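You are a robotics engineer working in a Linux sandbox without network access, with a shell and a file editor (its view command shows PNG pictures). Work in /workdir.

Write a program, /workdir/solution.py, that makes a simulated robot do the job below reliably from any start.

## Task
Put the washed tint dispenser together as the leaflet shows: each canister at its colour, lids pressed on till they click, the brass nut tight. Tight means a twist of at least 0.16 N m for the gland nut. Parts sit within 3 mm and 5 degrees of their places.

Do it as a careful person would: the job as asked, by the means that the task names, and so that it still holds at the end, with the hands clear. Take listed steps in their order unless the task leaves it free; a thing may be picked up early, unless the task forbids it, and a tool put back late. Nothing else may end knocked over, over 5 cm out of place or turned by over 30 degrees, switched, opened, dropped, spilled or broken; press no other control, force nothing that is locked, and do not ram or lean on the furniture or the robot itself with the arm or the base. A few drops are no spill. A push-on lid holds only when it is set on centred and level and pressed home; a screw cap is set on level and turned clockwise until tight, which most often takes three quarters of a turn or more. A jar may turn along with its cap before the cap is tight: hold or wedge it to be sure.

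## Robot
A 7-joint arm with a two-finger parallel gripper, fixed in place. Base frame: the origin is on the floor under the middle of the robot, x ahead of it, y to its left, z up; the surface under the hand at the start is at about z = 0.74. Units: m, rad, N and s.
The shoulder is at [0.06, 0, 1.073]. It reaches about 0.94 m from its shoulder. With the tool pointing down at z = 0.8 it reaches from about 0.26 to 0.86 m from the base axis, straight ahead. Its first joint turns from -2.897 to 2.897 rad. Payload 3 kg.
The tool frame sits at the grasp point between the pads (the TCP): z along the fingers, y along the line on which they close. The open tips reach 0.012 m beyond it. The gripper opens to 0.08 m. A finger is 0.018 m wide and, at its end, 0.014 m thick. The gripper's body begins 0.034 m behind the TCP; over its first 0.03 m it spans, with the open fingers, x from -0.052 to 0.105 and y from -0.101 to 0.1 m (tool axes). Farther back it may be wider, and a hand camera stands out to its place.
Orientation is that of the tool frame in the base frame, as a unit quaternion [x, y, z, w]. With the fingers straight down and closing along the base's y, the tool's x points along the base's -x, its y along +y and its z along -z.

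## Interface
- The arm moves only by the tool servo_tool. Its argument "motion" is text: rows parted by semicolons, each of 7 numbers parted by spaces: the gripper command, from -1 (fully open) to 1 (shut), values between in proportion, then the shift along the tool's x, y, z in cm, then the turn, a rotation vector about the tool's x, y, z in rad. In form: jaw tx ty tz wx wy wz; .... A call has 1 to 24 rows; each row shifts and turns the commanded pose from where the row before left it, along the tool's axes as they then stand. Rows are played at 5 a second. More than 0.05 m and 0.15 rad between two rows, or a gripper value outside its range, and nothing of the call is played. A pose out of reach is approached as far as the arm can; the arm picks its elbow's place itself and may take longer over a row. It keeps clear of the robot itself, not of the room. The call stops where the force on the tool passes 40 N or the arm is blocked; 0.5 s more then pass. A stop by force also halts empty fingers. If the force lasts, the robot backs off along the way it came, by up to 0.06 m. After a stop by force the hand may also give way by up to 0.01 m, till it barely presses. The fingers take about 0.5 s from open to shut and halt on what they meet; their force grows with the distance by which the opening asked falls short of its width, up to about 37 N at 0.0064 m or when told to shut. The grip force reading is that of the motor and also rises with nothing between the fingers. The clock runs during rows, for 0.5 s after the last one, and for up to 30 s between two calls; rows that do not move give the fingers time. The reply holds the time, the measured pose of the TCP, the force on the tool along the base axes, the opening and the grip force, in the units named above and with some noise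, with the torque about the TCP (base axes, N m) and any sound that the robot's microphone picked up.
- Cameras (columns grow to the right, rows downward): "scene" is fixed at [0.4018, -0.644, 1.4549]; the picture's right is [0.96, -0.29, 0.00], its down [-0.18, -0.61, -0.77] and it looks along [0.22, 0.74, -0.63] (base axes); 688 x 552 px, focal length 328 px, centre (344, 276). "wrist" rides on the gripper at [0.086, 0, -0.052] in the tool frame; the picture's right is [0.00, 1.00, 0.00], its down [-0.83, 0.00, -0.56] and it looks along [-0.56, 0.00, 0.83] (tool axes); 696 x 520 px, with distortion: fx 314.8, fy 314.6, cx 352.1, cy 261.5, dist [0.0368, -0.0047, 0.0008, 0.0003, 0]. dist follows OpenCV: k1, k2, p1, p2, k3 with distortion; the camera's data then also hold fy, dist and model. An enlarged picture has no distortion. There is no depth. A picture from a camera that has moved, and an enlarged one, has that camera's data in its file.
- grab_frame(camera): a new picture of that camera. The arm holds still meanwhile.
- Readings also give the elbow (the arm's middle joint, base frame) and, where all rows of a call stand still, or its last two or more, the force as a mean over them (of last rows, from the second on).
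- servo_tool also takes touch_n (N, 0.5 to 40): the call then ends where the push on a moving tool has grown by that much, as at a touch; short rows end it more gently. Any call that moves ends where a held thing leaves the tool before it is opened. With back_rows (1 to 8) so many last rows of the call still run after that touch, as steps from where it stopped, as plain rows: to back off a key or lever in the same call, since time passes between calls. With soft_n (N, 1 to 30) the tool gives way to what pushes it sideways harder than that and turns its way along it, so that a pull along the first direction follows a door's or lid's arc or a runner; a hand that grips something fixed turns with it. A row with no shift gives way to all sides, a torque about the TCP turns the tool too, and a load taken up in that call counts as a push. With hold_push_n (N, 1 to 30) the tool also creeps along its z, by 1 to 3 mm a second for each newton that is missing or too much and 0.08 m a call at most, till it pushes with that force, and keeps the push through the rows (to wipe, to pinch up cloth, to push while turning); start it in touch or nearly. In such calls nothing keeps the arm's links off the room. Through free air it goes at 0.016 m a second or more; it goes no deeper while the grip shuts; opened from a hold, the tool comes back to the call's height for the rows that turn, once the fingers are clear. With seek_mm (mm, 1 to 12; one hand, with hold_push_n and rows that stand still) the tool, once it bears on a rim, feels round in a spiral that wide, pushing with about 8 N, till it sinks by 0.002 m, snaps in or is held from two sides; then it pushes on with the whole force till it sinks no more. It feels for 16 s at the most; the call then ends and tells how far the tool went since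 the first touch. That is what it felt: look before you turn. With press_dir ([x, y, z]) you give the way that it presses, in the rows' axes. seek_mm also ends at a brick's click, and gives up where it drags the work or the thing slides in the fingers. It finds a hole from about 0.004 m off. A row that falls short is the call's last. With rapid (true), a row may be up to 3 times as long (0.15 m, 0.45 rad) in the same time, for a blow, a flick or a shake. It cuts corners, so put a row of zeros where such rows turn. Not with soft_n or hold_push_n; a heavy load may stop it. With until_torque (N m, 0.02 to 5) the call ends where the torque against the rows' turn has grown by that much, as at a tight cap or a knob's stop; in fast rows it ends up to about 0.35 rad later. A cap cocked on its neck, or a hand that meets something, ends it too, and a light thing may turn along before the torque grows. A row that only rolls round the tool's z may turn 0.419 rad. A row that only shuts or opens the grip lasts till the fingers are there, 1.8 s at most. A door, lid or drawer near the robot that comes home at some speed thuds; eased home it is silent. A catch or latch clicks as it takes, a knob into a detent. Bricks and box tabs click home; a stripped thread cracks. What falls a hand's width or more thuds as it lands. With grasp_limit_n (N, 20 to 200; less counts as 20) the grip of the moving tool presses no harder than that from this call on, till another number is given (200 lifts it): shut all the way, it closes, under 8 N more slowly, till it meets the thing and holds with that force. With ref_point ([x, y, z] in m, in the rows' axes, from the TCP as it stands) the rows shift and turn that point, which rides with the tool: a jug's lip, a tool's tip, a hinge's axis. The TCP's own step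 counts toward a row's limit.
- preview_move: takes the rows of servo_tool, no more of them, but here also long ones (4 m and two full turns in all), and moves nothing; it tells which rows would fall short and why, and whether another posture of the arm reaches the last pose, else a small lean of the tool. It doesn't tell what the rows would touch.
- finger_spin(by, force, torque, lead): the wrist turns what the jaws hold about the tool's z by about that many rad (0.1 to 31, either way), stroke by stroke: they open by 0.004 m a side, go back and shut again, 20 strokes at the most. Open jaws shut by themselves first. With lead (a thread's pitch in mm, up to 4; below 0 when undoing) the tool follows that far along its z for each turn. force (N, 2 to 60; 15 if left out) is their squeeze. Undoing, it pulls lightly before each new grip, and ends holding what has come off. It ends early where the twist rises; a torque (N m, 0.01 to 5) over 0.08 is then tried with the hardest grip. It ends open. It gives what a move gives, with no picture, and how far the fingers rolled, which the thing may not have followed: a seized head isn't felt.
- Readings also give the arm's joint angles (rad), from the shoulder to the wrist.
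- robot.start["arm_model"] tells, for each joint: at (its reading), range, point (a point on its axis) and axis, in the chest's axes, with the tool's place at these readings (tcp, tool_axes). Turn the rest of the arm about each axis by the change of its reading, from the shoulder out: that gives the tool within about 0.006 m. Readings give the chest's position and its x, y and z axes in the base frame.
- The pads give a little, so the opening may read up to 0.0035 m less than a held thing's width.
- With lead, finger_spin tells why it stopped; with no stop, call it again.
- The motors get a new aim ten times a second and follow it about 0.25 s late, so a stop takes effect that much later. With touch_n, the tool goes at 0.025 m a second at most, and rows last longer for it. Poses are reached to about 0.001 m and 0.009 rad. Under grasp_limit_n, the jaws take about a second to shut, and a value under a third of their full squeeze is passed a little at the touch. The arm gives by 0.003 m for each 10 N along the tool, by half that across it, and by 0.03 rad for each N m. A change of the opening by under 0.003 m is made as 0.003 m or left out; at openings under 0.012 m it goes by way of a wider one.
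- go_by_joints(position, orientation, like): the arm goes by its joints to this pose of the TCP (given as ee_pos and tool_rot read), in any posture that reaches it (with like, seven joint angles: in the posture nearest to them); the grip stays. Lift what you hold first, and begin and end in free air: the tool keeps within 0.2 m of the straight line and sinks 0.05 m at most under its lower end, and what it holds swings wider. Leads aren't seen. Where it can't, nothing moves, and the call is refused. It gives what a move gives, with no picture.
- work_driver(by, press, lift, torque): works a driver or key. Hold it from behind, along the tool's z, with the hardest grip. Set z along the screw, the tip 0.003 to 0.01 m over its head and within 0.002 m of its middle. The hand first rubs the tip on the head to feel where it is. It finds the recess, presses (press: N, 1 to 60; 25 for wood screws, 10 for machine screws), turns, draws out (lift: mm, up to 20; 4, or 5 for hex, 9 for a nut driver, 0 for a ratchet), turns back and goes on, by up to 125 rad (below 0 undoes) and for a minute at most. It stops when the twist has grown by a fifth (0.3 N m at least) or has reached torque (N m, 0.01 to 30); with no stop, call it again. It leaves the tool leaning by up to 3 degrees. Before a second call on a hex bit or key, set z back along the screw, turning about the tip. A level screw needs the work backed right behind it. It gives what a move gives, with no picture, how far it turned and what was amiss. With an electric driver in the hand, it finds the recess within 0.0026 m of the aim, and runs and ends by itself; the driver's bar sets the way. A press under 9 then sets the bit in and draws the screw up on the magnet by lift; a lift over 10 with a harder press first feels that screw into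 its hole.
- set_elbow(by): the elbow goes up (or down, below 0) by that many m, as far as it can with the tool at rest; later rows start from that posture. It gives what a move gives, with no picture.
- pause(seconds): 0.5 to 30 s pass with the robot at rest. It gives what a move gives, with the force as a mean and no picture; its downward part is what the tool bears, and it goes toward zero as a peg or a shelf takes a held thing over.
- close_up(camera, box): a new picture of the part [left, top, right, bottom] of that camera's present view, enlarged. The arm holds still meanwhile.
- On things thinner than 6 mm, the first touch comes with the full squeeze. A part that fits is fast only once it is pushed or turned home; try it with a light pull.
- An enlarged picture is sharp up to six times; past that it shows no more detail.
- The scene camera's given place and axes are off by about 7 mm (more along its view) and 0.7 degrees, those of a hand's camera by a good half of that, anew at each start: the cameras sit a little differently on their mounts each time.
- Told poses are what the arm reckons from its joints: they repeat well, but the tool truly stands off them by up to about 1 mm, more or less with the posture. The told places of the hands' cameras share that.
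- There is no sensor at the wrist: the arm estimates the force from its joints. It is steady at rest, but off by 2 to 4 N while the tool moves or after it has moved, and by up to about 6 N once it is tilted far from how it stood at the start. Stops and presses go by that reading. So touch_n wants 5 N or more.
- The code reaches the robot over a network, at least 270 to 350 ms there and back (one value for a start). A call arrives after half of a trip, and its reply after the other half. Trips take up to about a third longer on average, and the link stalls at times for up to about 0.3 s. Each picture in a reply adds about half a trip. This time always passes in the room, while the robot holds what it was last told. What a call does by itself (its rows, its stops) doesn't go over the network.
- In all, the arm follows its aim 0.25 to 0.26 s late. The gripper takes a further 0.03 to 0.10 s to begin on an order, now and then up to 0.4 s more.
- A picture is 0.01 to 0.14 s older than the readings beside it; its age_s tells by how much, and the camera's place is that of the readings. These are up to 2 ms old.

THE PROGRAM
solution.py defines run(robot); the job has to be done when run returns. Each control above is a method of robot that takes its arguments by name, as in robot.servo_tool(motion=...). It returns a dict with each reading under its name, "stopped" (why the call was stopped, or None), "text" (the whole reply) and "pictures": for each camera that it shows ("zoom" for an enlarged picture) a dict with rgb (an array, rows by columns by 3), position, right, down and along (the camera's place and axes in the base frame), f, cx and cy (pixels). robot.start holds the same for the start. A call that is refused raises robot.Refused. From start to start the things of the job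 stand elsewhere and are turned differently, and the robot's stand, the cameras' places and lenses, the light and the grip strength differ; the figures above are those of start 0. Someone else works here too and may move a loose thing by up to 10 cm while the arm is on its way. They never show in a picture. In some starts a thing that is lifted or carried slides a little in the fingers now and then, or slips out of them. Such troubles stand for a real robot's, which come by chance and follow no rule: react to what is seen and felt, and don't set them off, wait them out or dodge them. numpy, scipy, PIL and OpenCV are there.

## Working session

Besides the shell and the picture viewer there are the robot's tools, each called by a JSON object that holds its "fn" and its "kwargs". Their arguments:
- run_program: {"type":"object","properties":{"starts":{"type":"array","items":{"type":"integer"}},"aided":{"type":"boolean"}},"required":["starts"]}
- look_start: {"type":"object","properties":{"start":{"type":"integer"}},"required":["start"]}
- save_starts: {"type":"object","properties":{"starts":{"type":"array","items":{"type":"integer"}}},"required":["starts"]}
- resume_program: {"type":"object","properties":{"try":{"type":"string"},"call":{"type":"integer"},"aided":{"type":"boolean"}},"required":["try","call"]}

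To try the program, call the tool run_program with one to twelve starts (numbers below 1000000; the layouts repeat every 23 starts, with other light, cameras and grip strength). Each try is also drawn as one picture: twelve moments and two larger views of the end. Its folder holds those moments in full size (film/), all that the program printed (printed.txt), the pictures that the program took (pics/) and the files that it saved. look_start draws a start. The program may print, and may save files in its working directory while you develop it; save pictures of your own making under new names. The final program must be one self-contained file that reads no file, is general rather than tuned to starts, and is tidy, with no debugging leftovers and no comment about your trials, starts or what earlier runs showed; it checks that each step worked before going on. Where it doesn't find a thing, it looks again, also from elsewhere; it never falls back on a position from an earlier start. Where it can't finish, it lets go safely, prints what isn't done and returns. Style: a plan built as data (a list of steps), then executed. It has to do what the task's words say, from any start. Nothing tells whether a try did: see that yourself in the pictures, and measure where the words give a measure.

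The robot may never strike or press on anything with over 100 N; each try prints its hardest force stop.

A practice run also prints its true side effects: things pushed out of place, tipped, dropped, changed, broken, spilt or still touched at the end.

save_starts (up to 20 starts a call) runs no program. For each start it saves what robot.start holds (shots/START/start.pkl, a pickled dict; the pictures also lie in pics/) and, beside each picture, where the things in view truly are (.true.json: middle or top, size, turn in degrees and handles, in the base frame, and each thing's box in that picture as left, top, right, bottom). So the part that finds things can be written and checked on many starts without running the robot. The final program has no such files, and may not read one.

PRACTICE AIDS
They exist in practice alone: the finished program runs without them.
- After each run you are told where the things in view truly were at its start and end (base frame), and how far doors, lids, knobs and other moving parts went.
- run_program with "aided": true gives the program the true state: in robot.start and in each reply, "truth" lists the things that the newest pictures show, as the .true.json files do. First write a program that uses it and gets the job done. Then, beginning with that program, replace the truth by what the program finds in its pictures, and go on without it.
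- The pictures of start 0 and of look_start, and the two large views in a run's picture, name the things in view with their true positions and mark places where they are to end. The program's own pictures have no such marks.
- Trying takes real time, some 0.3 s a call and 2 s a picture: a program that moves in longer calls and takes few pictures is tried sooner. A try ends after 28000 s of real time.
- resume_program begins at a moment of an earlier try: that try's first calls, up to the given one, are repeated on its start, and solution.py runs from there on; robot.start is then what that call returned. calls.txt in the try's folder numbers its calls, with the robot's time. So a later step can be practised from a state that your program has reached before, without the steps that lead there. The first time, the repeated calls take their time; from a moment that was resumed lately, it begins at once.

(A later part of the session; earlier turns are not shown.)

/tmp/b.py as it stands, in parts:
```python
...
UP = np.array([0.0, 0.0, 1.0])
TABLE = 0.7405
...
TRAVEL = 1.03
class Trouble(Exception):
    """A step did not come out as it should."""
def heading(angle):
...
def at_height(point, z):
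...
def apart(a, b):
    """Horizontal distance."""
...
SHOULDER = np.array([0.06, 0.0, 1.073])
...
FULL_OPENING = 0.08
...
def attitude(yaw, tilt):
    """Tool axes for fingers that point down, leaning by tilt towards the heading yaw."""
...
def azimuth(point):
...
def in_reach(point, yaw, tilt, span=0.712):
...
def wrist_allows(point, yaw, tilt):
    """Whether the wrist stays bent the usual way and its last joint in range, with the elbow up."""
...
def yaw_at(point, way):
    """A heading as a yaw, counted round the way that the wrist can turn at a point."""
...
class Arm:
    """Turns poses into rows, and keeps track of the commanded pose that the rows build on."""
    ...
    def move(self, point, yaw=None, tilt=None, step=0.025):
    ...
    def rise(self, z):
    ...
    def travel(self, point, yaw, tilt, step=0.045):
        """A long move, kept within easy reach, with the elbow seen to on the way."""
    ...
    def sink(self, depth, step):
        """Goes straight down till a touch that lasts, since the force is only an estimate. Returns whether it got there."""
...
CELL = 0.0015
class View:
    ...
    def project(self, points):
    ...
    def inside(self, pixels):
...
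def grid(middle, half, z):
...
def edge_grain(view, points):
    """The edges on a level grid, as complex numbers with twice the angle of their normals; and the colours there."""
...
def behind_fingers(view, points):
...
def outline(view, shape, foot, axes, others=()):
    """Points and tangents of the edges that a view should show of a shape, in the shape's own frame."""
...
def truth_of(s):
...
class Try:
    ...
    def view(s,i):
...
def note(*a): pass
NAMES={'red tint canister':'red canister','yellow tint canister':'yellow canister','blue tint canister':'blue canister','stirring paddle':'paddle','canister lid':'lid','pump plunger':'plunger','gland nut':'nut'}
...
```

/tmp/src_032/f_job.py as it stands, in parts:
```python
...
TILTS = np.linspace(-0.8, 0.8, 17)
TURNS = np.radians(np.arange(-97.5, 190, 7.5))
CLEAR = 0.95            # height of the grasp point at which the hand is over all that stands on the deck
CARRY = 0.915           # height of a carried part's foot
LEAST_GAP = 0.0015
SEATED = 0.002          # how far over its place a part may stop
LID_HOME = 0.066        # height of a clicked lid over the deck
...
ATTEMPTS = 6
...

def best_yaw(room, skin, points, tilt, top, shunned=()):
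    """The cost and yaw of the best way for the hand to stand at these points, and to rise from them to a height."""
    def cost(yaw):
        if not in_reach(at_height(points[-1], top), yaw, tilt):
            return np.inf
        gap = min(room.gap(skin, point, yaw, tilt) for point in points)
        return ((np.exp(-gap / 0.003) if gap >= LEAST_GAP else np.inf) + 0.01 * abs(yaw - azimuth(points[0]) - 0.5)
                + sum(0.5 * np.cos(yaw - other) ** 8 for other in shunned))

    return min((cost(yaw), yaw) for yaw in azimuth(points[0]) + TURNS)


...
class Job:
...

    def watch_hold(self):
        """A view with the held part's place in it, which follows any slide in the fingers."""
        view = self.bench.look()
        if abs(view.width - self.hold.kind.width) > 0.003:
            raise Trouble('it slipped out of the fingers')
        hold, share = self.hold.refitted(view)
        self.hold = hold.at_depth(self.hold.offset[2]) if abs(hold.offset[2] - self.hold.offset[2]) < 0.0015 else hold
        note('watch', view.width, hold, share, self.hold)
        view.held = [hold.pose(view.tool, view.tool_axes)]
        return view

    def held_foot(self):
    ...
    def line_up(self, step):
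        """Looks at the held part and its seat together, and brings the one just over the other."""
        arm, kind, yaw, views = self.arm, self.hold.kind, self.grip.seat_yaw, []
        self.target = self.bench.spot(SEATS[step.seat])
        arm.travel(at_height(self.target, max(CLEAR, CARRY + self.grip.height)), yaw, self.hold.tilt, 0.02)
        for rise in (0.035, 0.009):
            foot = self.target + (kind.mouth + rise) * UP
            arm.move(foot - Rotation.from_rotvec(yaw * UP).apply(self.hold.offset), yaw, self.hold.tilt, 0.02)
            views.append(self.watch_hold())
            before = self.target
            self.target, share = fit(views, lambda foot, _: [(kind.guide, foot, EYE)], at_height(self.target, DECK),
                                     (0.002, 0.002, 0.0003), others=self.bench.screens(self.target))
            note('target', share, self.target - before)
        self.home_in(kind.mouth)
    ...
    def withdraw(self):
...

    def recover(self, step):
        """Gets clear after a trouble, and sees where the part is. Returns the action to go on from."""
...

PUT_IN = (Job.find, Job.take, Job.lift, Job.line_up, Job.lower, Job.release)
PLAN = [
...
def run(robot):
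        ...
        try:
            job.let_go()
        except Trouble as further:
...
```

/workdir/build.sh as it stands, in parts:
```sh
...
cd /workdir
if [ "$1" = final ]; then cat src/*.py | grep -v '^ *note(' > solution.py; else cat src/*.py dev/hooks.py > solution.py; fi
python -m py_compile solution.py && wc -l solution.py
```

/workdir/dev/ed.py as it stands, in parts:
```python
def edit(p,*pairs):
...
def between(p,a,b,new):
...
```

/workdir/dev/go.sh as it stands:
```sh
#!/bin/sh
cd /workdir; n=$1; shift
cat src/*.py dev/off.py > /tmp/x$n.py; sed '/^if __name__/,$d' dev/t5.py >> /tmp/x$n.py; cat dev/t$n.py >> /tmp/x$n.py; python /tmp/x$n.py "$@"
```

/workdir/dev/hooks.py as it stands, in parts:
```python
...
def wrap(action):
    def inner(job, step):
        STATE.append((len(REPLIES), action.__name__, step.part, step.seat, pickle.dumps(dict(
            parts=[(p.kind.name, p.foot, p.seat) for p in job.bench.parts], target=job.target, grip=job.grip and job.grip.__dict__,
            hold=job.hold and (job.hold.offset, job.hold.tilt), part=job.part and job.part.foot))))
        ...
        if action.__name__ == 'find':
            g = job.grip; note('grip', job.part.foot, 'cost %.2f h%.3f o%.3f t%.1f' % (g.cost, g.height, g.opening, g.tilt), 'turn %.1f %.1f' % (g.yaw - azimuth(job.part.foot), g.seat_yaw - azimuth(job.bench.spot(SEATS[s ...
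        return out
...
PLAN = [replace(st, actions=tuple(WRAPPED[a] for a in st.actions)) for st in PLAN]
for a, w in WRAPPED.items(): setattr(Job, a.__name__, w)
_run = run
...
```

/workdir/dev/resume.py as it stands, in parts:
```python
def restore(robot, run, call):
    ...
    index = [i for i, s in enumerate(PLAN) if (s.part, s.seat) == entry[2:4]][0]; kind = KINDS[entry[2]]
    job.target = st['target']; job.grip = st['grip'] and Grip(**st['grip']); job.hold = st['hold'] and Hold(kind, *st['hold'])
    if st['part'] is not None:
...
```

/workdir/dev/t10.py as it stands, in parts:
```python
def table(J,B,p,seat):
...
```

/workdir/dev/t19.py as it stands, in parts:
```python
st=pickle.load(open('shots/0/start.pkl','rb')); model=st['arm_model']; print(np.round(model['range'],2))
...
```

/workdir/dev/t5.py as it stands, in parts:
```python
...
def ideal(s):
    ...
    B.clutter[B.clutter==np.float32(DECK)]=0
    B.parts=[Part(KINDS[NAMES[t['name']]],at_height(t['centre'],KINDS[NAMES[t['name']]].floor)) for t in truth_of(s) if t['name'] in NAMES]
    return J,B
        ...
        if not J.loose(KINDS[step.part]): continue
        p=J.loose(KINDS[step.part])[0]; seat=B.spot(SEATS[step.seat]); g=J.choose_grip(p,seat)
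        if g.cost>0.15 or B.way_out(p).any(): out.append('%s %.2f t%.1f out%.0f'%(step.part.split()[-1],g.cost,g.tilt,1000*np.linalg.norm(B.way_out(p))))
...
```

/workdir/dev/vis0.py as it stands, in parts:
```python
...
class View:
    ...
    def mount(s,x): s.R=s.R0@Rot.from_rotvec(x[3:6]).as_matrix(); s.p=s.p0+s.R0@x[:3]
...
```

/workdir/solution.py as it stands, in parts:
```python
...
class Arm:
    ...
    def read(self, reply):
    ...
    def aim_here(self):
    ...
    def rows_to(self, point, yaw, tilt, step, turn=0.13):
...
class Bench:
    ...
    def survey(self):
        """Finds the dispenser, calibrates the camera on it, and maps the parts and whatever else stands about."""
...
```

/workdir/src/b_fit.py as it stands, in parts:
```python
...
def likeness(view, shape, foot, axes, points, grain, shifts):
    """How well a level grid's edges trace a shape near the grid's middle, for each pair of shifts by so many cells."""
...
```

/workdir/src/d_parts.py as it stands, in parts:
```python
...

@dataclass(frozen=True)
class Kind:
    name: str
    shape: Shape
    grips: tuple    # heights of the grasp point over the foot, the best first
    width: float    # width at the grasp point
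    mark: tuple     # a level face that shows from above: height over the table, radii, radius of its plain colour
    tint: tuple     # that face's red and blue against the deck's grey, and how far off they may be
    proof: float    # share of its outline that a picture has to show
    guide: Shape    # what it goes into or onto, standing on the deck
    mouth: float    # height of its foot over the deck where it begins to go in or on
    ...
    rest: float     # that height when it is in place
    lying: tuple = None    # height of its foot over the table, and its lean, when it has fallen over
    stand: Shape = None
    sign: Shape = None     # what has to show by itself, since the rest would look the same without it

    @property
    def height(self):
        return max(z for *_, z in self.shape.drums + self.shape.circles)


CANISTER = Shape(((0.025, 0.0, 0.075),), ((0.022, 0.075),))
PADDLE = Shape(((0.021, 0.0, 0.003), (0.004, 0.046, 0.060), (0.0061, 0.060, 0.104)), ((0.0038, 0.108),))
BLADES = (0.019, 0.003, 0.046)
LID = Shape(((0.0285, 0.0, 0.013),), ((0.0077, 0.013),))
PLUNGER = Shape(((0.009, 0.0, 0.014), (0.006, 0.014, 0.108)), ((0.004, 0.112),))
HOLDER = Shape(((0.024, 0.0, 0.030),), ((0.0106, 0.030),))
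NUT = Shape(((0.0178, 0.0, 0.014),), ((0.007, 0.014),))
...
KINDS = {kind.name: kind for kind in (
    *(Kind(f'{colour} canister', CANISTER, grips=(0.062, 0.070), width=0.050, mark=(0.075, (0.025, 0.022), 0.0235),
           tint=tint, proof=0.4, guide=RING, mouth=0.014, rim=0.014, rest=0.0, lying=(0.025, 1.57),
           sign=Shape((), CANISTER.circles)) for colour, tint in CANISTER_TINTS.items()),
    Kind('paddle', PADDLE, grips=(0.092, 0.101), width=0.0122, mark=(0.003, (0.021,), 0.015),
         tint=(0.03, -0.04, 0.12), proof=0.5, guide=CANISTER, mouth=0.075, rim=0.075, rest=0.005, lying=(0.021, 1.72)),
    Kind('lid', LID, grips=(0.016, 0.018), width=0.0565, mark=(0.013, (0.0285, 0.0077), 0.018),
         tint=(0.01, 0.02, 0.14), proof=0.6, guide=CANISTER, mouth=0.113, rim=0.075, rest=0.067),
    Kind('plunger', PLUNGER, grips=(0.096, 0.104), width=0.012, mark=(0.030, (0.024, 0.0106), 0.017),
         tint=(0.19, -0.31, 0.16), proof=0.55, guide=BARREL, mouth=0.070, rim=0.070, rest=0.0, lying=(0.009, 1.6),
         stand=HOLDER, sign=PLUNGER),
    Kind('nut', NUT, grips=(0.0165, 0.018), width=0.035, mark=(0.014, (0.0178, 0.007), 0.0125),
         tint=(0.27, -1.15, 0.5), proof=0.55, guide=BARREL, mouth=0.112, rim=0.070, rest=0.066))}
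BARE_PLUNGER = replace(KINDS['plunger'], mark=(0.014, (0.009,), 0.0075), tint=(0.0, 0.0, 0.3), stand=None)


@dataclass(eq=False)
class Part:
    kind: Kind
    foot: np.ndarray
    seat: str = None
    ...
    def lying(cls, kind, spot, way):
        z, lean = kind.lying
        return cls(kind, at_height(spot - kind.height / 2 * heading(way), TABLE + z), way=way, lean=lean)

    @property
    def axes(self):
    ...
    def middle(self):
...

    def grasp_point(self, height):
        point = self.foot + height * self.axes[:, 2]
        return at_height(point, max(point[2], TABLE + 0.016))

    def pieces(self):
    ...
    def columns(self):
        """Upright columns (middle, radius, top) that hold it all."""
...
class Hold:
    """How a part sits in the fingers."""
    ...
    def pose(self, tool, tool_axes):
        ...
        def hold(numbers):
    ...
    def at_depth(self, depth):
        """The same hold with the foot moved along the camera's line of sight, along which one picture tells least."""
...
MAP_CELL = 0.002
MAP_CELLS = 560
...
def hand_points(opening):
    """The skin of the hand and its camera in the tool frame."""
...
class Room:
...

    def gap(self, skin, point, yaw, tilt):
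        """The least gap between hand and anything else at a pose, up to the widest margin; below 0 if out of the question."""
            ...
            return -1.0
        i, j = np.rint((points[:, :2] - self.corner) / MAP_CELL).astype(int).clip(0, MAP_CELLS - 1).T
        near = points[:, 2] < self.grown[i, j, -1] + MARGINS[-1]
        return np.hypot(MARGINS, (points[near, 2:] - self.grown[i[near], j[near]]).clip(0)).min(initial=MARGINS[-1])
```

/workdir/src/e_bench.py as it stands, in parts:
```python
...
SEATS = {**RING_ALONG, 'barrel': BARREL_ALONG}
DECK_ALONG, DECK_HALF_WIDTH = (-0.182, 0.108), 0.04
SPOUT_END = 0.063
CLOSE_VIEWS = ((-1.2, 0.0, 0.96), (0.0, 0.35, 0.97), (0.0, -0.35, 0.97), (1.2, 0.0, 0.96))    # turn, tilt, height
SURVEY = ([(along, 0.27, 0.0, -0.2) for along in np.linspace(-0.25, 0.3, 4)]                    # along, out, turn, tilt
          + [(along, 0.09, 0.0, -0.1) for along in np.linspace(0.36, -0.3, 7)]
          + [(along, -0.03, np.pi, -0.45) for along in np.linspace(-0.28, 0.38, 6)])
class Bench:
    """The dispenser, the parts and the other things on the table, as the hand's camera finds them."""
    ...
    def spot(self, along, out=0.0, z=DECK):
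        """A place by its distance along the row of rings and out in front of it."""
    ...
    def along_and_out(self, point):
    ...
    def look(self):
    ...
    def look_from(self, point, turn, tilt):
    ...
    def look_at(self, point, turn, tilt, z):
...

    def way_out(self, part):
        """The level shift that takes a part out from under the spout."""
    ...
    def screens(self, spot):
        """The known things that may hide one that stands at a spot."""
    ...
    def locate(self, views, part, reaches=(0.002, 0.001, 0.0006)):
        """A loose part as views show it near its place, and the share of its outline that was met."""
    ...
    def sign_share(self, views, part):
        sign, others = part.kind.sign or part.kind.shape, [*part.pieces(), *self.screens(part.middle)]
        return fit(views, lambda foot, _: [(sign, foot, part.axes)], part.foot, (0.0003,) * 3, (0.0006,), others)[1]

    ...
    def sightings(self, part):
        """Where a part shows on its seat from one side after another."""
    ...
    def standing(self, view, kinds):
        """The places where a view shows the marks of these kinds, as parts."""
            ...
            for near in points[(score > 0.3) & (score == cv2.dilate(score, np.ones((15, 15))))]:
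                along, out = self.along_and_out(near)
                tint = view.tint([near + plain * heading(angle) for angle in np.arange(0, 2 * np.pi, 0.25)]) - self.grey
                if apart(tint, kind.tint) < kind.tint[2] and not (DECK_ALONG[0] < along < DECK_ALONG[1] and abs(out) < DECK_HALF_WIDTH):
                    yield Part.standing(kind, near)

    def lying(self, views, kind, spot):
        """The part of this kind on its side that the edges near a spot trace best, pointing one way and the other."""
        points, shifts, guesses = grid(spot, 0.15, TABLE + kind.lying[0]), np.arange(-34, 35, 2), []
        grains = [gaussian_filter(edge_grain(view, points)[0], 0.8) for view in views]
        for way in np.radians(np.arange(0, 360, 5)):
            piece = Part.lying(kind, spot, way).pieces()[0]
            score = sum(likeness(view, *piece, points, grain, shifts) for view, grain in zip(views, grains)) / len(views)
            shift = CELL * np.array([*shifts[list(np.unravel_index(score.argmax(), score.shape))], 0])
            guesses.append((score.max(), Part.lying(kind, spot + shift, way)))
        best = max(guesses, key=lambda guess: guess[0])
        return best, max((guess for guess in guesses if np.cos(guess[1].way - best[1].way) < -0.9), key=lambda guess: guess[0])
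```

```bash
cd /workdir && python - <<'E'
from dev.ed import *
edit('src/d_parts.py',
('''@dataclass(frozen=True)
class Kind:''','''@dataclass(frozen=True)
class Fall:
    """How a part lies when it has fallen over."""
    z: float        # height of its foot's middle over the table
    lean: float     # angle of its axis from the upright
    grips: tuple


@dataclass(frozen=True)
class Kind:'''),
("    lying: tuple = None    # height of its foot over the table, and its lean, when it has fallen over\n","    fall: Fall = None\n"),
("lying=(0.025, 1.57)","fall=Fall(0.025, 1.57, (0.062, 0.070))"),
("rest=0.005, lying=(0.021, 1.72)),","rest=0.005,\n         fall=Fall(0.021, 1.72, (0.072, 0.086, 0.1))),"),
("rest=0.0, lying=(0.009, 1.6),\n         stand","rest=0.0,\n         fall=Fall(0.009, 1.6, (0.072, 0.086, 0.1)), stand"),
("tint=(0.0, 0.0, 0.3), stand=None)\n",'''tint=(0.0, 0.0, 0.3), stand=None)


def bare(kind):
    """A kind as it looks without its stand."""
    return BARE_PLUNGER if kind.stand else kind
'''),
('''        z, lean = kind.lying
        return cls(kind, at_height(spot - kind.height / 2 * heading(way), TABLE + z), way=way, lean=lean)
''','''        return cls(kind, at_height(spot - kind.height / 2 * heading(way), TABLE + kind.fall.z), way=way, lean=kind.fall.lean)
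'''),
('''    def grasp_point(self, height):
        point = self.foot + height * self.axes[:, 2]
        return at_height(point, max(point[2], TABLE + 0.016))
''','''    def grasp_point(self, height, tilt):
        """A point of its axis, raised as far as keeps tilted fingertips off the table."""
        point = self.foot + height * self.axes[:, 2]
        return at_height(point, max(point[2], TABLE + 0.0022 + 0.012 * np.cos(tilt) + 0.009 * abs(np.sin(tilt))))
'''),
('''    def gap(self, skin''','''    def cells(self, points):
        return tuple(np.rint((points[:, :2] - self.corner) / MAP_CELL).astype(int).clip(0, MAP_CELLS - 1).T)

    def free_round(self, spots):
        """How far the table is free round each of these spots."""
        return MAP_CELL * cv2.distanceTransform(np.uint8(self.grown[..., 0] == 0), cv2.DIST_L2, 5)[self.cells(spots)]

    def gap(self, skin'''),
("        i, j = np.rint((points[:, :2] - self.corner) / MAP_CELL).astype(int).clip(0, MAP_CELLS - 1).T\n","        i, j = self.cells(points)\n"))

edit('src/e_bench.py',("(0.0003,) * 3, (0.0006,), others)","(1e-5,) * 3, (0.0006,), others)"),
('''    def way_out(self''','''    def free_spots(self, room):
        """The places in front of the dispenser that have most room round them."""
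        spots = np.array([self.spot(along, out, TABLE) for along in np.arange(-0.15, 0.21, 0.05) for out in np.arange(0.15, 0.41, 0.05)])
        spots = spots[[0.36 < apart(spot, SHOULDER) < 0.68 for spot in spots]]
        free = room.free_round(spots)
        return [spots[index] for index in np.argsort(-free)[:5] if free[index] > 0.06]

    def on_deck(self, point):
        along, out = self.along_and_out(point)
        return DECK_ALONG[0] < along < DECK_ALONG[1] and abs(out) < DECK_HALF_WIDTH

    def way_out(self'''),
('''                along, out = self.along_and_out(near)
''',''),("not (DECK_ALONG[0] < along < DECK_ALONG[1] and abs(out) < DECK_HALF_WIDTH)","not self.on_deck(near)"))
between('src/e_bench.py','    def lying(',None,'''    def lying(self, views, kind, spot):
        """The part of this kind on its side that the edges near a spot trace best, pointing one way and the other."""
        points, shifts, guesses = grid(spot, 0.15, TABLE + kind.fall.z), np.arange(-34, 35, 2), []
        grains = [gaussian_filter(edge_grain(view, points)[0], 0.8) for view in views]
        for way in np.radians(np.arange(0, 360, 5)):
            piece = Part.lying(kind, spot, way).pieces()[0]
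            score = sum(likeness(view, *piece, points, grain, shifts) for view, grain in zip(views, grains)) / len(views)
            shift = CELL * np.array([*shifts[list(np.unravel_index(score.argmax(), score.shape))], 0])
            guesses.append((score.max(), Part.lying(kind, spot + shift, way)))
        guesses = [part for score, part in sorted(guesses, key=lambda guess: -guess[0]) if score > 0.26]
        return guesses[:1] + [part for part in guesses if np.cos(part.way - guesses[0].way) < -0.95][:1]

    def stray(self, views, kind):
        """The likeliest part of this kind that has fallen over or stands without its stand, or None."""
        def facing(spot):
            clear = (view for view in views if view.inside(view.project(spot)) and not behind_fingers(view, spot[None])[0])
            return sorted(clear, key=lambda view: apart(view.eye, spot))[:5]

        spots = [self.spot(along, out, TABLE) for along in np.arange(-0.35, 0.36, 0.1) for out in np.arange(-0.15, 0.46, 0.1)]
        guesses = [part for spot in spots if len(facing(spot)) > 1 for part in self.lying(facing(spot), bare(kind), spot)]
        guesses += [part for view in views if kind.stand for part in self.standing(view, [bare(kind)])]
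        room, found = self.room(None), []
        for guess in guesses:
            near = facing(guess.middle)
            if len(near) > 1 and room.free_round(guess.middle[None])[0] > 0:
                part, share = self.locate(near, guess, (0.004, 0.002, 0.001, 0.0006))
                tint = (np.median([view.tint(part.back()) for view in near], 0) - self.grey) / FLANK_TINT
                note('stray', part.middle, part.way, part.lean, share, self.sign_share(near, part), tint)
                if share > STRAY_PROOF and apart(tint, part.kind.tint) < part.kind.tint[2]:
                    found.append((share + self.sign_share(near, part), part))
        return max(found, key=lambda entry: entry[0], default=(0, None))[1]

    def notice(self, view):
        """Brings the list of loose parts up to date with a view. Returns the parts that it shows."""
        for part in self.parts:
            shown = outline(view, *part.pieces()[0], self.screens(part.middle))[0]
            part.doubt += not part.seat and len(shown) > 60 and apart(part.middle, view.eye) < 0.16
        marked = [self.locate([view], guess) for guess in self.standing(view, KINDS.values())]
        strays = [self.locate([view], part) for part in self.parts if part.stray and apart(part.middle, view.eye) < 0.16]
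        found = [(share, part) for part, share in marked if share > part.kind.proof and self.sign_share([view], part) > SIGN_PROOF]
        found += [(share, part) for part, share in strays if share > STRAY_PROOF]
        for _, part in sorted(found, key=lambda entry: entry[0]):
            self.parts = [other for other in self.parts if other.seat or apart(other.middle, part.middle) > 0.03] + [part]
        self.parts = [part for part in self.parts if part.doubt < 2]
        return [part for _, part in found if part in self.parts]

    def search(self, kind):
        """Goes over the table again till a loose part of this kind shows, standing or else fallen."""
        views = []
        for along, out, turn, tilt in SURVEY:
            views.append(self.look_from(self.spot(along, out, 1.07), turn, tilt))
            if any(part.kind.name == kind.name for part in self.notice(views[-1])):
                return
        part = kind.fall and self.stray(views, kind)
        if not part:
            raise Trouble('it was not found')
        self.parts.append(part)
''')
edit('src/e_bench.py',("SPOUT_END = 0.063\n","""SPOUT_END = 0.063
SIGN_PROOF, STRAY_PROOF = 0.3, 0.42    # shares of the outline that have to show of a sign, and of a part out of its pose
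FLANK_TINT = 1.55                      # how much deeper a colour shows on a flank than on a narrow rim
"""))
edit('src/d_parts.py',('''    def grasp_point(''','''    @property
    def stray(self):
        return not self.seat and (self.lean != 0 or self.kind is BARE_PLUNGER)

    def back(self):
        """Points along the side of its topmost drum that is uppermost when it lies."""
        radius, bottom, top = self.kind.shape.drums[-1]
        return [self.foot + self.axes @ at_height(radius * heading(angle), z)
                for angle in (-0.6, 0, 0.6) for z in np.linspace(bottom + 0.005, top - 0.005, 8)]

    def grasp_point('''))

p='src/f_job.py'
between(p,'def best_yaw','    def watch_hold','''def carrying(height):
    """How high the grasp point travels with a part that it holds at this height."""
    return max(CLEAR, CARRY + height)


def best_yaw(room, skin, part, height, tilt, side, way_out=np.zeros(3), shunned=()):
    """The cost and yaw of the best way for the hand to stand at a part, to take it out sideways and to rise with it."""
    points = part.grasp_point(height, tilt) + np.outer((0, 0.5, 1) if way_out.any() else 0, way_out)
    top = at_height(points[-1], carrying(height))

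    def cost(yaw):
        if not in_reach(top, yaw, tilt):
            return np.inf
        gap = min(room.gap(skin, point, yaw, tilt) for point in points)
        if gap < LEAST_GAP:
            return np.inf
        return (np.exp(-gap / 0.003) + 0.01 * abs(yaw - azimuth(top) - 0.5) + 0.4 * (not wrist_allows(points[0], yaw, tilt))
                + sum(0.5 * np.cos(yaw - other) ** 8 for other in shunned))

    yaws = [yaw_at(top, part.way + np.pi * (side < 0))] if part.lean else azimuth(top) + TURNS
    return min((cost(yaw), yaw) for yaw in yaws)


@dataclass(frozen=True)
class Grip:
    """A way to take a part and to put it at a goal."""
    cost: float
    goal: Part = None
    height: float = 0.0
    opening: float = 0.0
    tilt: float = 0.0
    side: int = 1    # at a lying part, whether the hand heads towards its top or (-1) towards its foot
    yaw: float = 0.0
    goal_yaw: float = 0.0


class Job:
    """The actions that the steps of the plan are made of. Each raises Trouble where it does not come out right."""

    def __init__(self, robot):
        self.arm = Arm(robot)
        self.bench = Bench(self.arm)
        self.part = self.grip = self.hold = self.target = None
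        self.shunned = []

    def choose_grip(self, part, goal, here, there):
        """The grip that leaves the hand most room, both where the part is and at its goal."""
        kind, best, way_out = part.kind, Grip(np.inf), self.bench.way_out(part)
        heights, sides = (kind.fall.grips, (1, -1)) if part.lean else (kind.grips, (1,))
        ways = [(0.25 * tilt ** 2 * (1 + (tilt > 0)) + 0.1 * rank + 0.06 * (spare < 0.01), tilt, height, spare, side)
                for tilt, (rank, height), spare, side in product(TILTS, enumerate(heights), (0.014, 0.008), sides)]
        for cost, tilt, height, spare, side in sorted(ways):
            goal_tilt = tilt + side * (part.lean - goal.lean)
            if cost < best.cost and abs(goal_tilt) < MOST_TILT and side * tilt * part.lean < 0.01:
                pick, yaw = best_yaw(here, hand_points(kind.width + spare), part, height, tilt, side, way_out, self.shunned)
                if cost + pick < best.cost:
                    put, goal_yaw = best_yaw(there, hand_points(kind.width + 0.008), goal, height, goal_tilt, side)
                    put += 0.5 * max(abs(goal_tilt) - TILTS[-1], 0)
                    if cost + pick + put < best.cost:
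                        best = Grip(cost + pick + put, goal, height, kind.width + spare, tilt, side, yaw, goal_yaw)
        return best

    def choose_move(self, part):
        """A grip that stands a part on a free spot, or else lays a fallen one there so that it can be stood up next."""
        def best(pairs):
            return min((self.choose_grip(*pair, room, room) for pair in pairs), key=lambda grip: grip.cost, default=Grip(np.inf))

        room, kind = self.bench.room(part), bare(part.kind)
        stands = [Part.standing(kind, spot) for spot in self.bench.free_spots(room)]
        grip = best((part, stand) for stand in stands)
        if part.lean and grip.cost > 0.8:
            beds = [(Part.lying(kind, stand.foot, azimuth(stand.foot) + turn), stand) for stand in stands for turn in (0.5, 1.5)]
            other = best((part, bed) for bed, stand in beds if best([(bed, stand)]).cost < 0.6)
            grip = other if other.cost + 0.4 < grip.cost else grip
        return grip

    def make_way(self, step, part):
        """Moves a part that cannot go straight to its seat, or else a neighbour that is in the way."""
        near = [other for other in self.bench.parts if not other.seat and apart(other.middle, part.middle) < 0.15]
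        for other in sorted(near, key=lambda other: apart(other.middle, part.middle)):
            self.part, self.grip = other, self.choose_move(other)
            note('move', other.kind.name, other.middle, other.way, other.lean, self.grip.cost)
            if self.grip.cost < np.inf:
                for action in MOVE_ASIDE:
                    action(self, step)
                return
        raise Trouble('there is no room to take it')

    def loose(self, kind):
        return sorted((part for part in self.bench.parts if part.kind.name == kind.name and not part.seat),
                      key=lambda part: apart(part.foot, self.arm.place))

    def sight(self, kind):
        """Looks down on a loose part of a kind, and returns it."""
        bench = self.bench
        for _ in range(6):
            if not self.loose(kind):
                bench.search(kind)
            expected = self.loose(kind)[0]
            shown = bench.notice(bench.look_at(at_height(expected.middle, TABLE), 0, -0.3, TRAVEL))
            for part in self.loose(kind):
                if part in shown and apart(part.middle, expected.middle) < 0.03:
                    return part
            bench.parts = [part for part in bench.parts if part is not expected]
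        raise Trouble('it was not found')

    def find(self, step):
        """Picks a part of the step's kind and a grip that takes it to its seat, making way for that where needed."""
        bench, kind = self.bench, KINDS[step.part]
        goal = Part(kind, bench.spot(SEATS[step.seat]) + kind.rest * UP, step.seat)
        for _ in range(5):
            part = self.sight(kind)
            if not part.lean:
                self.part, self.grip = part, self.choose_grip(part, goal, bench.room(part), bench.room(part, goal.foot))
                if self.grip.cost < np.inf:
                    return
            self.make_way(step, part)
        raise Trouble('there is no room to take it')

    def follow(self, part):
        seen, share = self.bench.locate([self.bench.look()], part)
        note('locate', share, seen.foot - part.foot, seen.way - part.way, seen.lean)
        if share < 0.3:
            raise Trouble('it is no longer where it was')
        part.foot, part.way, part.lean = seen.foot, seen.way, seen.lean

    def take(self, step):
        """Comes down on the part, looking on the way that it is still there, and shuts the fingers on it."""
        arm, part, grip, kind = self.arm, self.part, self.grip, self.part.kind
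        point = part.grasp_point(grip.height, grip.tilt)
        arm.opening = grip.opening
        arm.travel(at_height(point, TRAVEL), grip.yaw, grip.tilt)
        arm.move(at_height(point, CLEAR), grip.yaw, grip.tilt)
        for floor, pace in ((max(top for *_, top in part.columns()) + 0.025, 0.005), (TABLE, 0.003)):
            self.follow(part)
            point = part.grasp_point(grip.height, grip.tilt)
            arm.shift(at_height(point - arm.place, -0.004))
            if not arm.sink(arm.place[2] - max(point[2], floor), pace):
                self.shunned.append(grip.yaw)
                raise Trouble('the hand touched something near it')
        if abs(arm.grip(0) - kind.width) > 0.003:
            raise Trouble('the fingers did not close on it')
        tilt = np.arcsin(-arm.axes[2, 0]) + grip.side * part.lean
        self.hold = Hold(kind, (part.foot - arm.place) @ arm.axes @ attitude(0, tilt).T, tilt)
        note('gripped', arm.width, self.hold)

    def lift(self, step):
        arm, bench, part = self.arm, self.bench, self.part
        bench.parts.remove(part)
        if part.kind.stand:
            bench.fixed.append((part.foot, 0.024, TABLE + 0.03))
        way_out, free = bench.way_out(part), 0.034 if part.kind.stand else 0.008
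        if way_out.any():
            arm.rise(arm.aim[2] + free)
            arm.move(arm.aim + way_out, step=0.005)
        arm.rise(carrying(self.grip.height))
        self.watch_hold()
        along, out = bench.along_and_out(part.foot)
        if out < -0.02:
            arm.travel(bench.spot(along, 0, arm.aim[2]), arm.yaw, arm.tilt, 0.02)

    def set_down(self, step):
        """Sets the held part on the table at the grip's goal, and lets go."""
        arm, grip, goal = self.arm, self.grip, self.grip.goal
        tilt = self.hold.tilt - grip.side * goal.lean
        point = goal.foot - self.hold.pose(np.zeros(3), attitude(grip.goal_yaw, tilt))[1]
        arm.travel(at_height(point, carrying(grip.height)), grip.goal_yaw, tilt, 0.02)
        arm.move(at_height(point, CLEAR), grip.goal_yaw, tilt, 0.02)
        arm.shift(at_height(point - arm.place, -0.004))
        arm.sink(arm.place[2] - point[2] + 0.002, 0.004)
        note('set down', goal.middle, goal.way, goal.lean, self.held_foot() - goal.foot, arm.reply['force'], arm.reply['joint angles'])
        arm.grip(goal.kind.width + 0.008)
        self.hold = None
        self.bench.parts.append(goal)
        self.withdraw()

    def put_back(self, step):
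        """Sets the held part down where it was taken from."""
        self.part.foot = self.part.foot + self.bench.way_out(self.part)
        self.grip = replace(self.grip, goal=self.part, goal_yaw=self.grip.yaw)
        self.arm.rise(carrying(self.grip.height))
        self.set_down(step)

''')
edit(p,("LEAST_GAP = 0.0015\n","MOST_TILT = 1.05\nLEAST_GAP = 0.0015\n"),
("self.hold = hold.at_depth(self.hold.offset[2]) if abs(hold.offset[2] - self.hold.offset[2]) < 0.0015 else hold",
 "slid = abs(hold.offset[2] - self.hold.offset[2]) > 0.0015\n        self.hold = hold if slid or self.part.lean else hold.at_depth(self.hold.offset[2])"),
("self.grip.seat_yaw, []","self.grip.goal_yaw, []"),
("arm.travel(at_height(self.target, max(CLEAR, CARRY + self.grip.height)), yaw","arm.travel(at_height(self.target, carrying(self.grip.height)), yaw"))
between(p,'    def recover(','@dataclass(frozen=True)\nclass Step','''    def recover(self, step, attempt):
        """Gets clear after a trouble, and sees where the part is. Returns the action to go on from."""
        arm, bench, kind = self.arm, self.bench, KINDS[step.part]
        if self.hold and abs(arm.grip(0) - self.hold.kind.width) < 0.003:
            if self.grip.goal.seat and attempt % 2:
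                arm.rise(carrying(self.grip.height))
                return step.actions.index(Job.line_up)
            self.put_back(step)
            return 0
        if arm.opening == 0 and arm.width > 0.003:
            arm.grip(arm.width + 0.008)
        self.hold = None
        self.withdraw()
        arm.grip(FULL_OPENING)
        bench.notice(bench.look_at(at_height(arm.place, TABLE), 0, -0.3, TRAVEL))
        bench.parts = [part for part in bench.parts if (part.kind.name, part.seat) != (kind.name, step.seat)]
        if self.target is not None:
            self.part = Part(kind, self.target + kind.rest * UP, step.seat)
            if any(foot is not None for foot in bench.sightings(self.part)):
                bench.parts.append(self.part)
                return step.actions.index(Job.release) + 1
        return 0

    def do(self, step, first=0):
        self.target, self.shunned, self.arm.heard = None, [], ''
        for attempt in range(ATTEMPTS):
            try:
                for action in step.actions[self.recover(step, attempt) if attempt else first:]:
                    action(self, step)
                return
            except Trouble as trouble:
                print(f'{step}: {trouble}')
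                note('TROUBLE', trouble, self.arm.place)
        raise Trouble('it failed again and again')

    def let_go(self, step):
        """Sets down what the hand still holds, and gets clear."""
        if self.hold and self.arm.width > 0.003:
            self.put_back(step)
        self.arm.grip(min(self.arm.width + 0.008, FULL_OPENING))
        self.withdraw()


''')
edit(p,("PUT_IN = (","MOVE_ASIDE = (Job.take, Job.lift, Job.set_down)\nPUT_IN = ("),("job.let_go()","job.let_go(left[0])"))
edit('dev/hooks.py',("parts=[(p.kind.name, p.foot, p.seat) for p in job.bench.parts]","parts=[(p.kind.name, p.foot, p.seat) for p in job.bench.parts], poses=[(p.way, p.lean, p.kind is BARE_PLUNGER) for p in job.bench.parts]"),
("grip=job.grip and job.grip.__dict__,","grip=job.grip and {**job.grip.__dict__, 'goal': job.grip.goal and (job.grip.goal.foot, job.grip.goal.seat)},"),("g.seat_yaw","g.goal_yaw"),
("for a, w in WRAPPED.items()","MOVE_ASIDE = tuple(WRAPPED.get(a, a) for a in MOVE_ASIDE)\nfor a, w in WRAPPED.items()"))
edit('dev/resume.py',("Grip(**st['grip'])","Grip(**{**st['grip'], 'goal': st['grip']['goal'] and Part(kind, *st['grip']['goal'])}) if st['grip'] and 'goal' in st['grip'] else None"))
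edit('dev/t5.py',("Part(KINDS[NAMES[t['name']]],at_height(t['centre'],KINDS[NAMES[t['name']]].floor))","Part.standing(KINDS[NAMES[t['name']]],t['centre'])"),
("g=J.choose_grip(p,seat)","g=J.choose_grip(p,Part(p.kind,seat+p.kind.rest*UP,'x'),B.room(p),B.room(p,seat))"))
E
cat src/*.py dev/off.py dev/t5.py > /tmp/b.py; python /tmp/b.py > /tmp/b.txt & 
cat > dev/t23.py <<'E'
# sign shares of standing parts in the survey and find views of earlier tries
import collections
S=collections.defaultdict(list)
for run in sys.argv[1:]:
    T=Try(run); s=int(run.split('start')[1]); B,_=T.bench(T.S[0][0]); Tr=[(NAMES[t['name']],np.array(t['centre'])) for t in truth_of(s) if t['name'] in NAMES]
    for i in [i for i in T.frames if i<T.S[0][0]][-17:]:
        v=T.view(i)
        for g in B.standing(v,KINDS.values()):
            p,sh=B.locate([v],g)
            if sh>p.kind.proof: S[p.kind.name.split()[-1],any(n==p.kind.name and apart(c,p.foot)<0.004 for n,c in Tr)].append(B.sign_share([v],p))
for k in sorted(S): print(k,len(S[k]),np.percentile(S[k],[0,5,25,50,100]).round(2))
E
dev/go.sh 23 032_start7 032_start11 032_start12 032_start17 032_start19 030_start3 030_start5 030_start15; wait;  paste -d'\n' /tmp/a.txt /tmp/b.txt | sed 's/ [0-9]*s / /' | uniq | grep -v '11 $'
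```

```text
2 11 paddle 0.13 t-0.2 out17; lid 0.25 t0.5 out0
2 11 paddle 0.13 t0.0 out17; lid 0.16 t0.4 out0
3 11 paddle 0.28 t-0.7 out0; nut 0.28 t0.5 out0; SWING t0.1 -0.2..-1.3
3 11 paddle 0.28 t-0.7 out0; nut 0.18 t0.5 out0; SWING t0.1 -0.2..-1.3
5 11 SWING t0.2 -0.1..-1.0
8 11 SWING t0.3 -0.2..-0.8
9 11 SWING t0.1 -0.2..-1.3
13 11 paddle 0.06 t-0.1 out10
13 11 paddle 0.05 t-0.1 out10
15 11 paddle 0.15 t0.1 out23
15 11 paddle 0.15 t0.0 out23
16 11 nut 0.31 t-0.7 out20
16 11 nut 0.61 t-0.7 out20Traceback (most recent call last):
  File "/tmp/x23.py", line 1429, in <module>
    for g in B.standing(v,KINDS.values()):
             ~~~~~~~~~~^^^^^^^^^^^^^^^^^^
  File "/tmp/x23.py", line 883, in standing
    tint = view.tint([near + plain * heading(angle) for angle in np.arange(0, 2 * np.pi, 0.25)]) - self.grey
           ~~~~~~~~~~~~~~~~~~~~~~~~~~~~~~~~~~~~~~~~~~~~~~~~~~~~~~~~~~~~~~~~~~~~~~~~~~~~~~~~~~~~~~^~~~~~~~~~~
ValueError: operands could not be broadcast together with shapes (2,) (3,) 
```

```bash
cd /workdir && dev/go.sh 23 032_start7 032_start11 032_start12 032_start17 032_start19 032_start18 032_start21 032_start14 &
cd /workdir; cat > dev/t24.py <<'E'
def note(*a):
    if a[0]=='stray' and a[4]>0.38: print('     ',a[1].round(3),'%.2f %.2f share %.2f sign %.2f'%a[2:6],a[6].round(2))
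for run,name in [a.split(':') for a in sys.argv[1:]]:
    T=Try(run); B,_=T.bench(10**6); B.parts=[]; V=[T.view(i) for i in T.frames[-17:]]; t=time.time()
    p=B.stray(V,KINDS[name.replace('_',' ')]); print(run,name,'%.0fs'%(time.time()-t),p and (p.middle.round(3),round(p.way,2),round(p.lean,2)),flush=True)
E
dev/go.sh 24 033_start1:plunger 033_start3:plunger 033_start10:plunger 033_start14:blue_canister 033_start10:blue_canister 033_start3:yellow_canister; wait
```

```text
('canister', True) 192 [0.51 0.69 0.92 1.   1.  ]
('lid', True) 185 [0.74 0.82 0.91 0.94 1.  ]
('nut', True) 60 [0.72 0.75 0.84 0.9  1.  ]
('paddle', False) 1 [0.63 0.63 0.63 0.63 0.63]
('paddle', True) 146 [0.51 0.56 0.65 0.7  1.  ]
('plunger', True) 56 [0.5  0.67 0.72 0.77 0.96]
      [ 0.616 -0.387  0.751] 5.08 1.59 share 0.42 sign 0.43 [ 0.03 -0.03]
      [ 0.713 -0.323  0.797] 0.00 0.00 share 0.64 sign 0.69 [ 0.12 -0.18]
033_start1 plunger 87s (array([ 0.713, -0.323,  0.797]), np.float64(0.0), np.float64(0.0))
      [0.763 0.238 0.749] 0.73 1.57 share 0.48 sign 0.48 [ 0.04 -0.07]
      [0.757 0.238 0.75 ] 3.89 1.60 share 0.44 sign 0.44 [ 0.11 -0.13]
      [0.765 0.236 0.748] 0.68 1.56 share 0.41 sign 0.40 [ 0.06 -0.08]
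      [0.825 0.518 0.748] 5.63 1.59 share 0.38 sign 0.39 [ 0.03 -0.02]
033_start3 plunger 39s (array([0.763, 0.238, 0.749]), np.float64(0.73), np.float64(1.57))
      [0.76  0.342 0.75 ] 5.62 1.59 share 0.48 sign 0.48 [ 0.05 -0.1 ]
033_start10 plunger 47s (array([0.76 , 0.342, 0.75 ]), np.float64(5.62), np.float64(1.59))
      [ 0.352 -0.499  0.765] 0.00 1.58 share 0.41 sign 0.66 [ 0.14 -0.2 ]
      [ 0.752 -0.034  0.764] 0.01 1.60 share 0.52 sign 1.00 [ 0.14 -0.17]
      [ 0.496 -0.022  0.766] 1.31 1.56 share 0.71 sign 0.97 [-0.24  0.49]
      [ 0.496 -0.022  0.766] 4.45 1.57 share 0.68 sign 0.75 [-0.24  0.48]
033_start14 blue_canister 35s (array([ 0.496, -0.022,  0.766]), np.float64(1.31), np.float64(1.56))
      [0.296 0.458 0.765] 1.49 1.58 share 0.65 sign 0.99 [-0.25  0.49]
      [0.296 0.458 0.766] 4.63 1.57 share 0.59 sign 0.73 [-0.25  0.49]
033_start10 blue_canister 37s (array([0.296, 0.458, 0.765]), np.float64(1.49), np.float64(1.58))
      [0.459 0.727 0.765] 2.33 1.56 share 0.73 sign 0.88 [ 0.14 -1.17]
      [0.459 0.727 0.765] 5.47 1.57 share 0.72 sign 0.76 [ 0.14 -1.18]
033_start3 yellow_canister 36s (array([0.459, 0.727, 0.765]), np.float64(2.33), np.float64(1.56))
```

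```bash
cd /workdir && cat > dev/d2.py <<'E'
def _run(robot):
    job = Job(robot); arm, bench = job.arm, job.bench; bench.survey()
    rng = np.random.default_rng(int(1e4 * abs(bench.mount[0] * 1e3))); todo = []
    def drop(job, step):
        if not todo: return
        todo.pop()
        goal = at_height(bench.spot(SEATS[step.seat]), arm.aim[2]); f = rng.uniform(0.05, 0.5)
        rows = arm.rows_to(arm.aim + f * (goal - arm.aim), arm.yaw + f * (job.grip.goal_yaw - arm.yaw), arm.tilt, 0.02)[-22:]
        text = '; '.join(' '.join('%.5f' % v for v in (1 if i < len(rows) - 2 else 1 - 2 * (job.hold.kind.width + 0.01) / 0.08, *r)) for i, r in enumerate(rows))
        arm.read(robot.servo_tool(motion=text)); arm.aim_here(); note('DROP', arm.place); raise Trouble('dropped')
    for step in PLAN[:-1]:
        if step.part == 'lid': continue
        todo[:] = [1]
        try: job.do(replace(step, actions=(*step.actions[:3], drop, *step.actions[3:])))
        except Trouble as t:
            note('GAVE UP', step); job.let_go(step)
ATTEMPTS = 4
E
cat src/*.py dev/hooks.py dev/d2.py > solution.py
```

```text
(no output)
```

{"fn": "run_program", "kwargs": {"starts": [1,10]}}

```text
start 1: the program ran to its end; ended at 1686 s after 918 calls; force stops 0; side effects: none; picture: runs/034_start1/film.png
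truly, at the start (base frame, m): red tint canister middle [0.551, 0.039, 0.777], turned -52.0 degrees; stirring paddle middle [0.588, -0.335, 0.794], turned -113.0 degrees; yellow tint canister middle [0.728, 0.082, 0.777], turned -104.0 degrees; stirring paddle middle [0.527, -0.257, 0.794], turned 62.0 degrees; blue tint canister middle [0.555, -0.062, 0.777], turned 73.0 degrees; stirring paddle middle [0.67, -0.43, 0.794], turned -175.0 degrees; pump plunger middle [0.757, -0.325, 0.801], turned -68.0 degrees; canister lid middle [0.48, 0.145, 0.746], turned -160.0 degrees; canister lid middle [0.45, -0.027, 0.746], turned 160.0 degrees; canister lid middle [0.442, -0.195, 0.746], turned -152.0 degrees; gland nut middle [0.601, -0.149, 0.747], turned 105.0 degrees
truly, at the end (base frame, m): red tint canister middle [0.715, -0.038, 0.822], turned -81.0 degrees; stirring paddle middle [0.638, -0.136, 0.753], turned 144.0 degrees; yellow tint canister middle [0.715, -0.113, 0.822], turned -98.0 degrees; stirring paddle middle [0.714, -0.038, 0.844], turned 84.0 degrees; blue tint canister middle [0.715, -0.189, 0.822], turned 100.0 degrees; stirring paddle middle [0.685, -0.339, 0.776], turned -178.0 degrees; pump plunger middle [0.715, -0.262, 0.841], turned -98.0 degrees; canister lid middle [0.48, 0.145, 0.746], turned -160.0 degrees; canister lid middle [0.45, -0.027, 0.746], turned 160.0 degrees; canister lid middle [0.442, -0.195, 0.746], turned -152.0 degrees; gland nut middle [0.313, -0.263, 0.747], turned 93.0 degrees; plunger holder middle [0.757, -0.325, 0.755], turned -68.0 degrees; leaflet middle [0.925, -0.112, 0.873], turned -92.0 degrees
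red canister (red seat): dropped
yellow canister (yellow seat): dropped
blue canister (blue seat): dropped
paddle (red seat): dropped
paddle (yellow seat): dropped
paddle (yellow seat): there is no room to take it
paddle (yellow seat): there is no room to take it
paddle (yellow seat): there is no room to take it
paddle (blue seat): there is no room to take it
paddle (blue seat): there is no room to take it
paddle (blue seat): there is no room to take it
paddle (blue seat): there is no room to take it
plunger (barrel seat): dropped
plunger (barrel seat): it was not found

start 10: the program ran to its end; ended at 4787 s after 2438 calls; force stops 0; side effects: none; picture: runs/034_start10/film.png
truly, at the start (base frame, m): red tint canister middle [0.305, 0.527, 0.777], turned -48.0 degrees; stirring paddle middle [0.434, 0.246, 0.794], turned 22.0 degrees; yellow tint canister middle [0.442, 0.657, 0.777], turned -134.0 degrees; stirring paddle middle [0.698, 0.273, 0.794], turned 145.0 degrees; blue tint canister middle [0.384, 0.591, 0.777], turned -124.0 degrees; stirring paddle middle [0.583, 0.261, 0.794], turned 154.0 degrees; pump plunger middle [0.753, 0.397, 0.801], turned -39.0 degrees; canister lid middle [0.316, 0.661, 0.746], turned -45.0 degrees; canister lid middle [0.253, 0.458, 0.746], turned -162.0 degrees; canister lid middle [0.424, 0.496, 0.746], turned -135.0 degrees; gland nut middle [0.501, 0.332, 0.747], turned 76.0 degrees; short post middle [0.166, 0.668, 0.783], turned -45.0 degrees; short post middle [0.209, 0.711, 0.783], turned -45.0 degrees; long post middle [0.251, 0.753, 0.811], turned -45.0 degrees; post holder middle [0.23, 0.732, 0.75], turned -45.0 degrees
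truly, at the end (base frame, m): red tint canister middle [0.497, 0.585, 0.822], turned -109.0 degrees; stirring paddle middle [0.496, 0.584, 0.844], turned 43.0 degrees; yellow tint canister middle [0.481, 0.66, 0.765], turned -88.0 degrees; stirring paddle middle [0.788, 0.342, 0.753], turned -24.0 degrees; blue tint canister middle [0.603, 0.479, 0.822], turned -158.0 degrees; stirring paddle middle [0.55, 0.531, 0.839], turned -17.0 degrees; pump plunger middle [0.655, 0.426, 0.841], turned -36.0 degrees; canister lid middle [0.316, 0.661, 0.746], turned -45.0 degrees; canister lid middle [0.253, 0.458, 0.746], turned -162.0 degrees; canister lid middle [0.424, 0.496, 0.746], turned -135.0 degrees; gland nut middle [0.501, 0.332, 0.747], turned 76.0 degrees; plunger holder middle [0.753, 0.397, 0.755], turned -39.0 degrees; leaflet middle [0.651, 0.695, 0.873], turned -39.0 degrees
red canister (red seat): dropped
yellow canister (yellow seat): dropped
yellow canister (yellow seat): it was not found
yellow canister (yellow seat): it was not found
yellow canister (yellow seat): it was not found
blue canister (blue seat): it is no longer where it was
blue canister (blue seat): dropped
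paddle (red seat): dropped
paddle (yellow seat): dropped
paddle (yellow seat): it does not sit at its place
paddle (yellow seat): it does not sit at its place
paddle (yellow seat): it does not sit at its place
paddle (blue seat): it was not found
paddle (blue seat): it was not found
paddle (blue seat): it was not found
paddle (blue seat): it was not found
plunger (barrel seat): dropped
```

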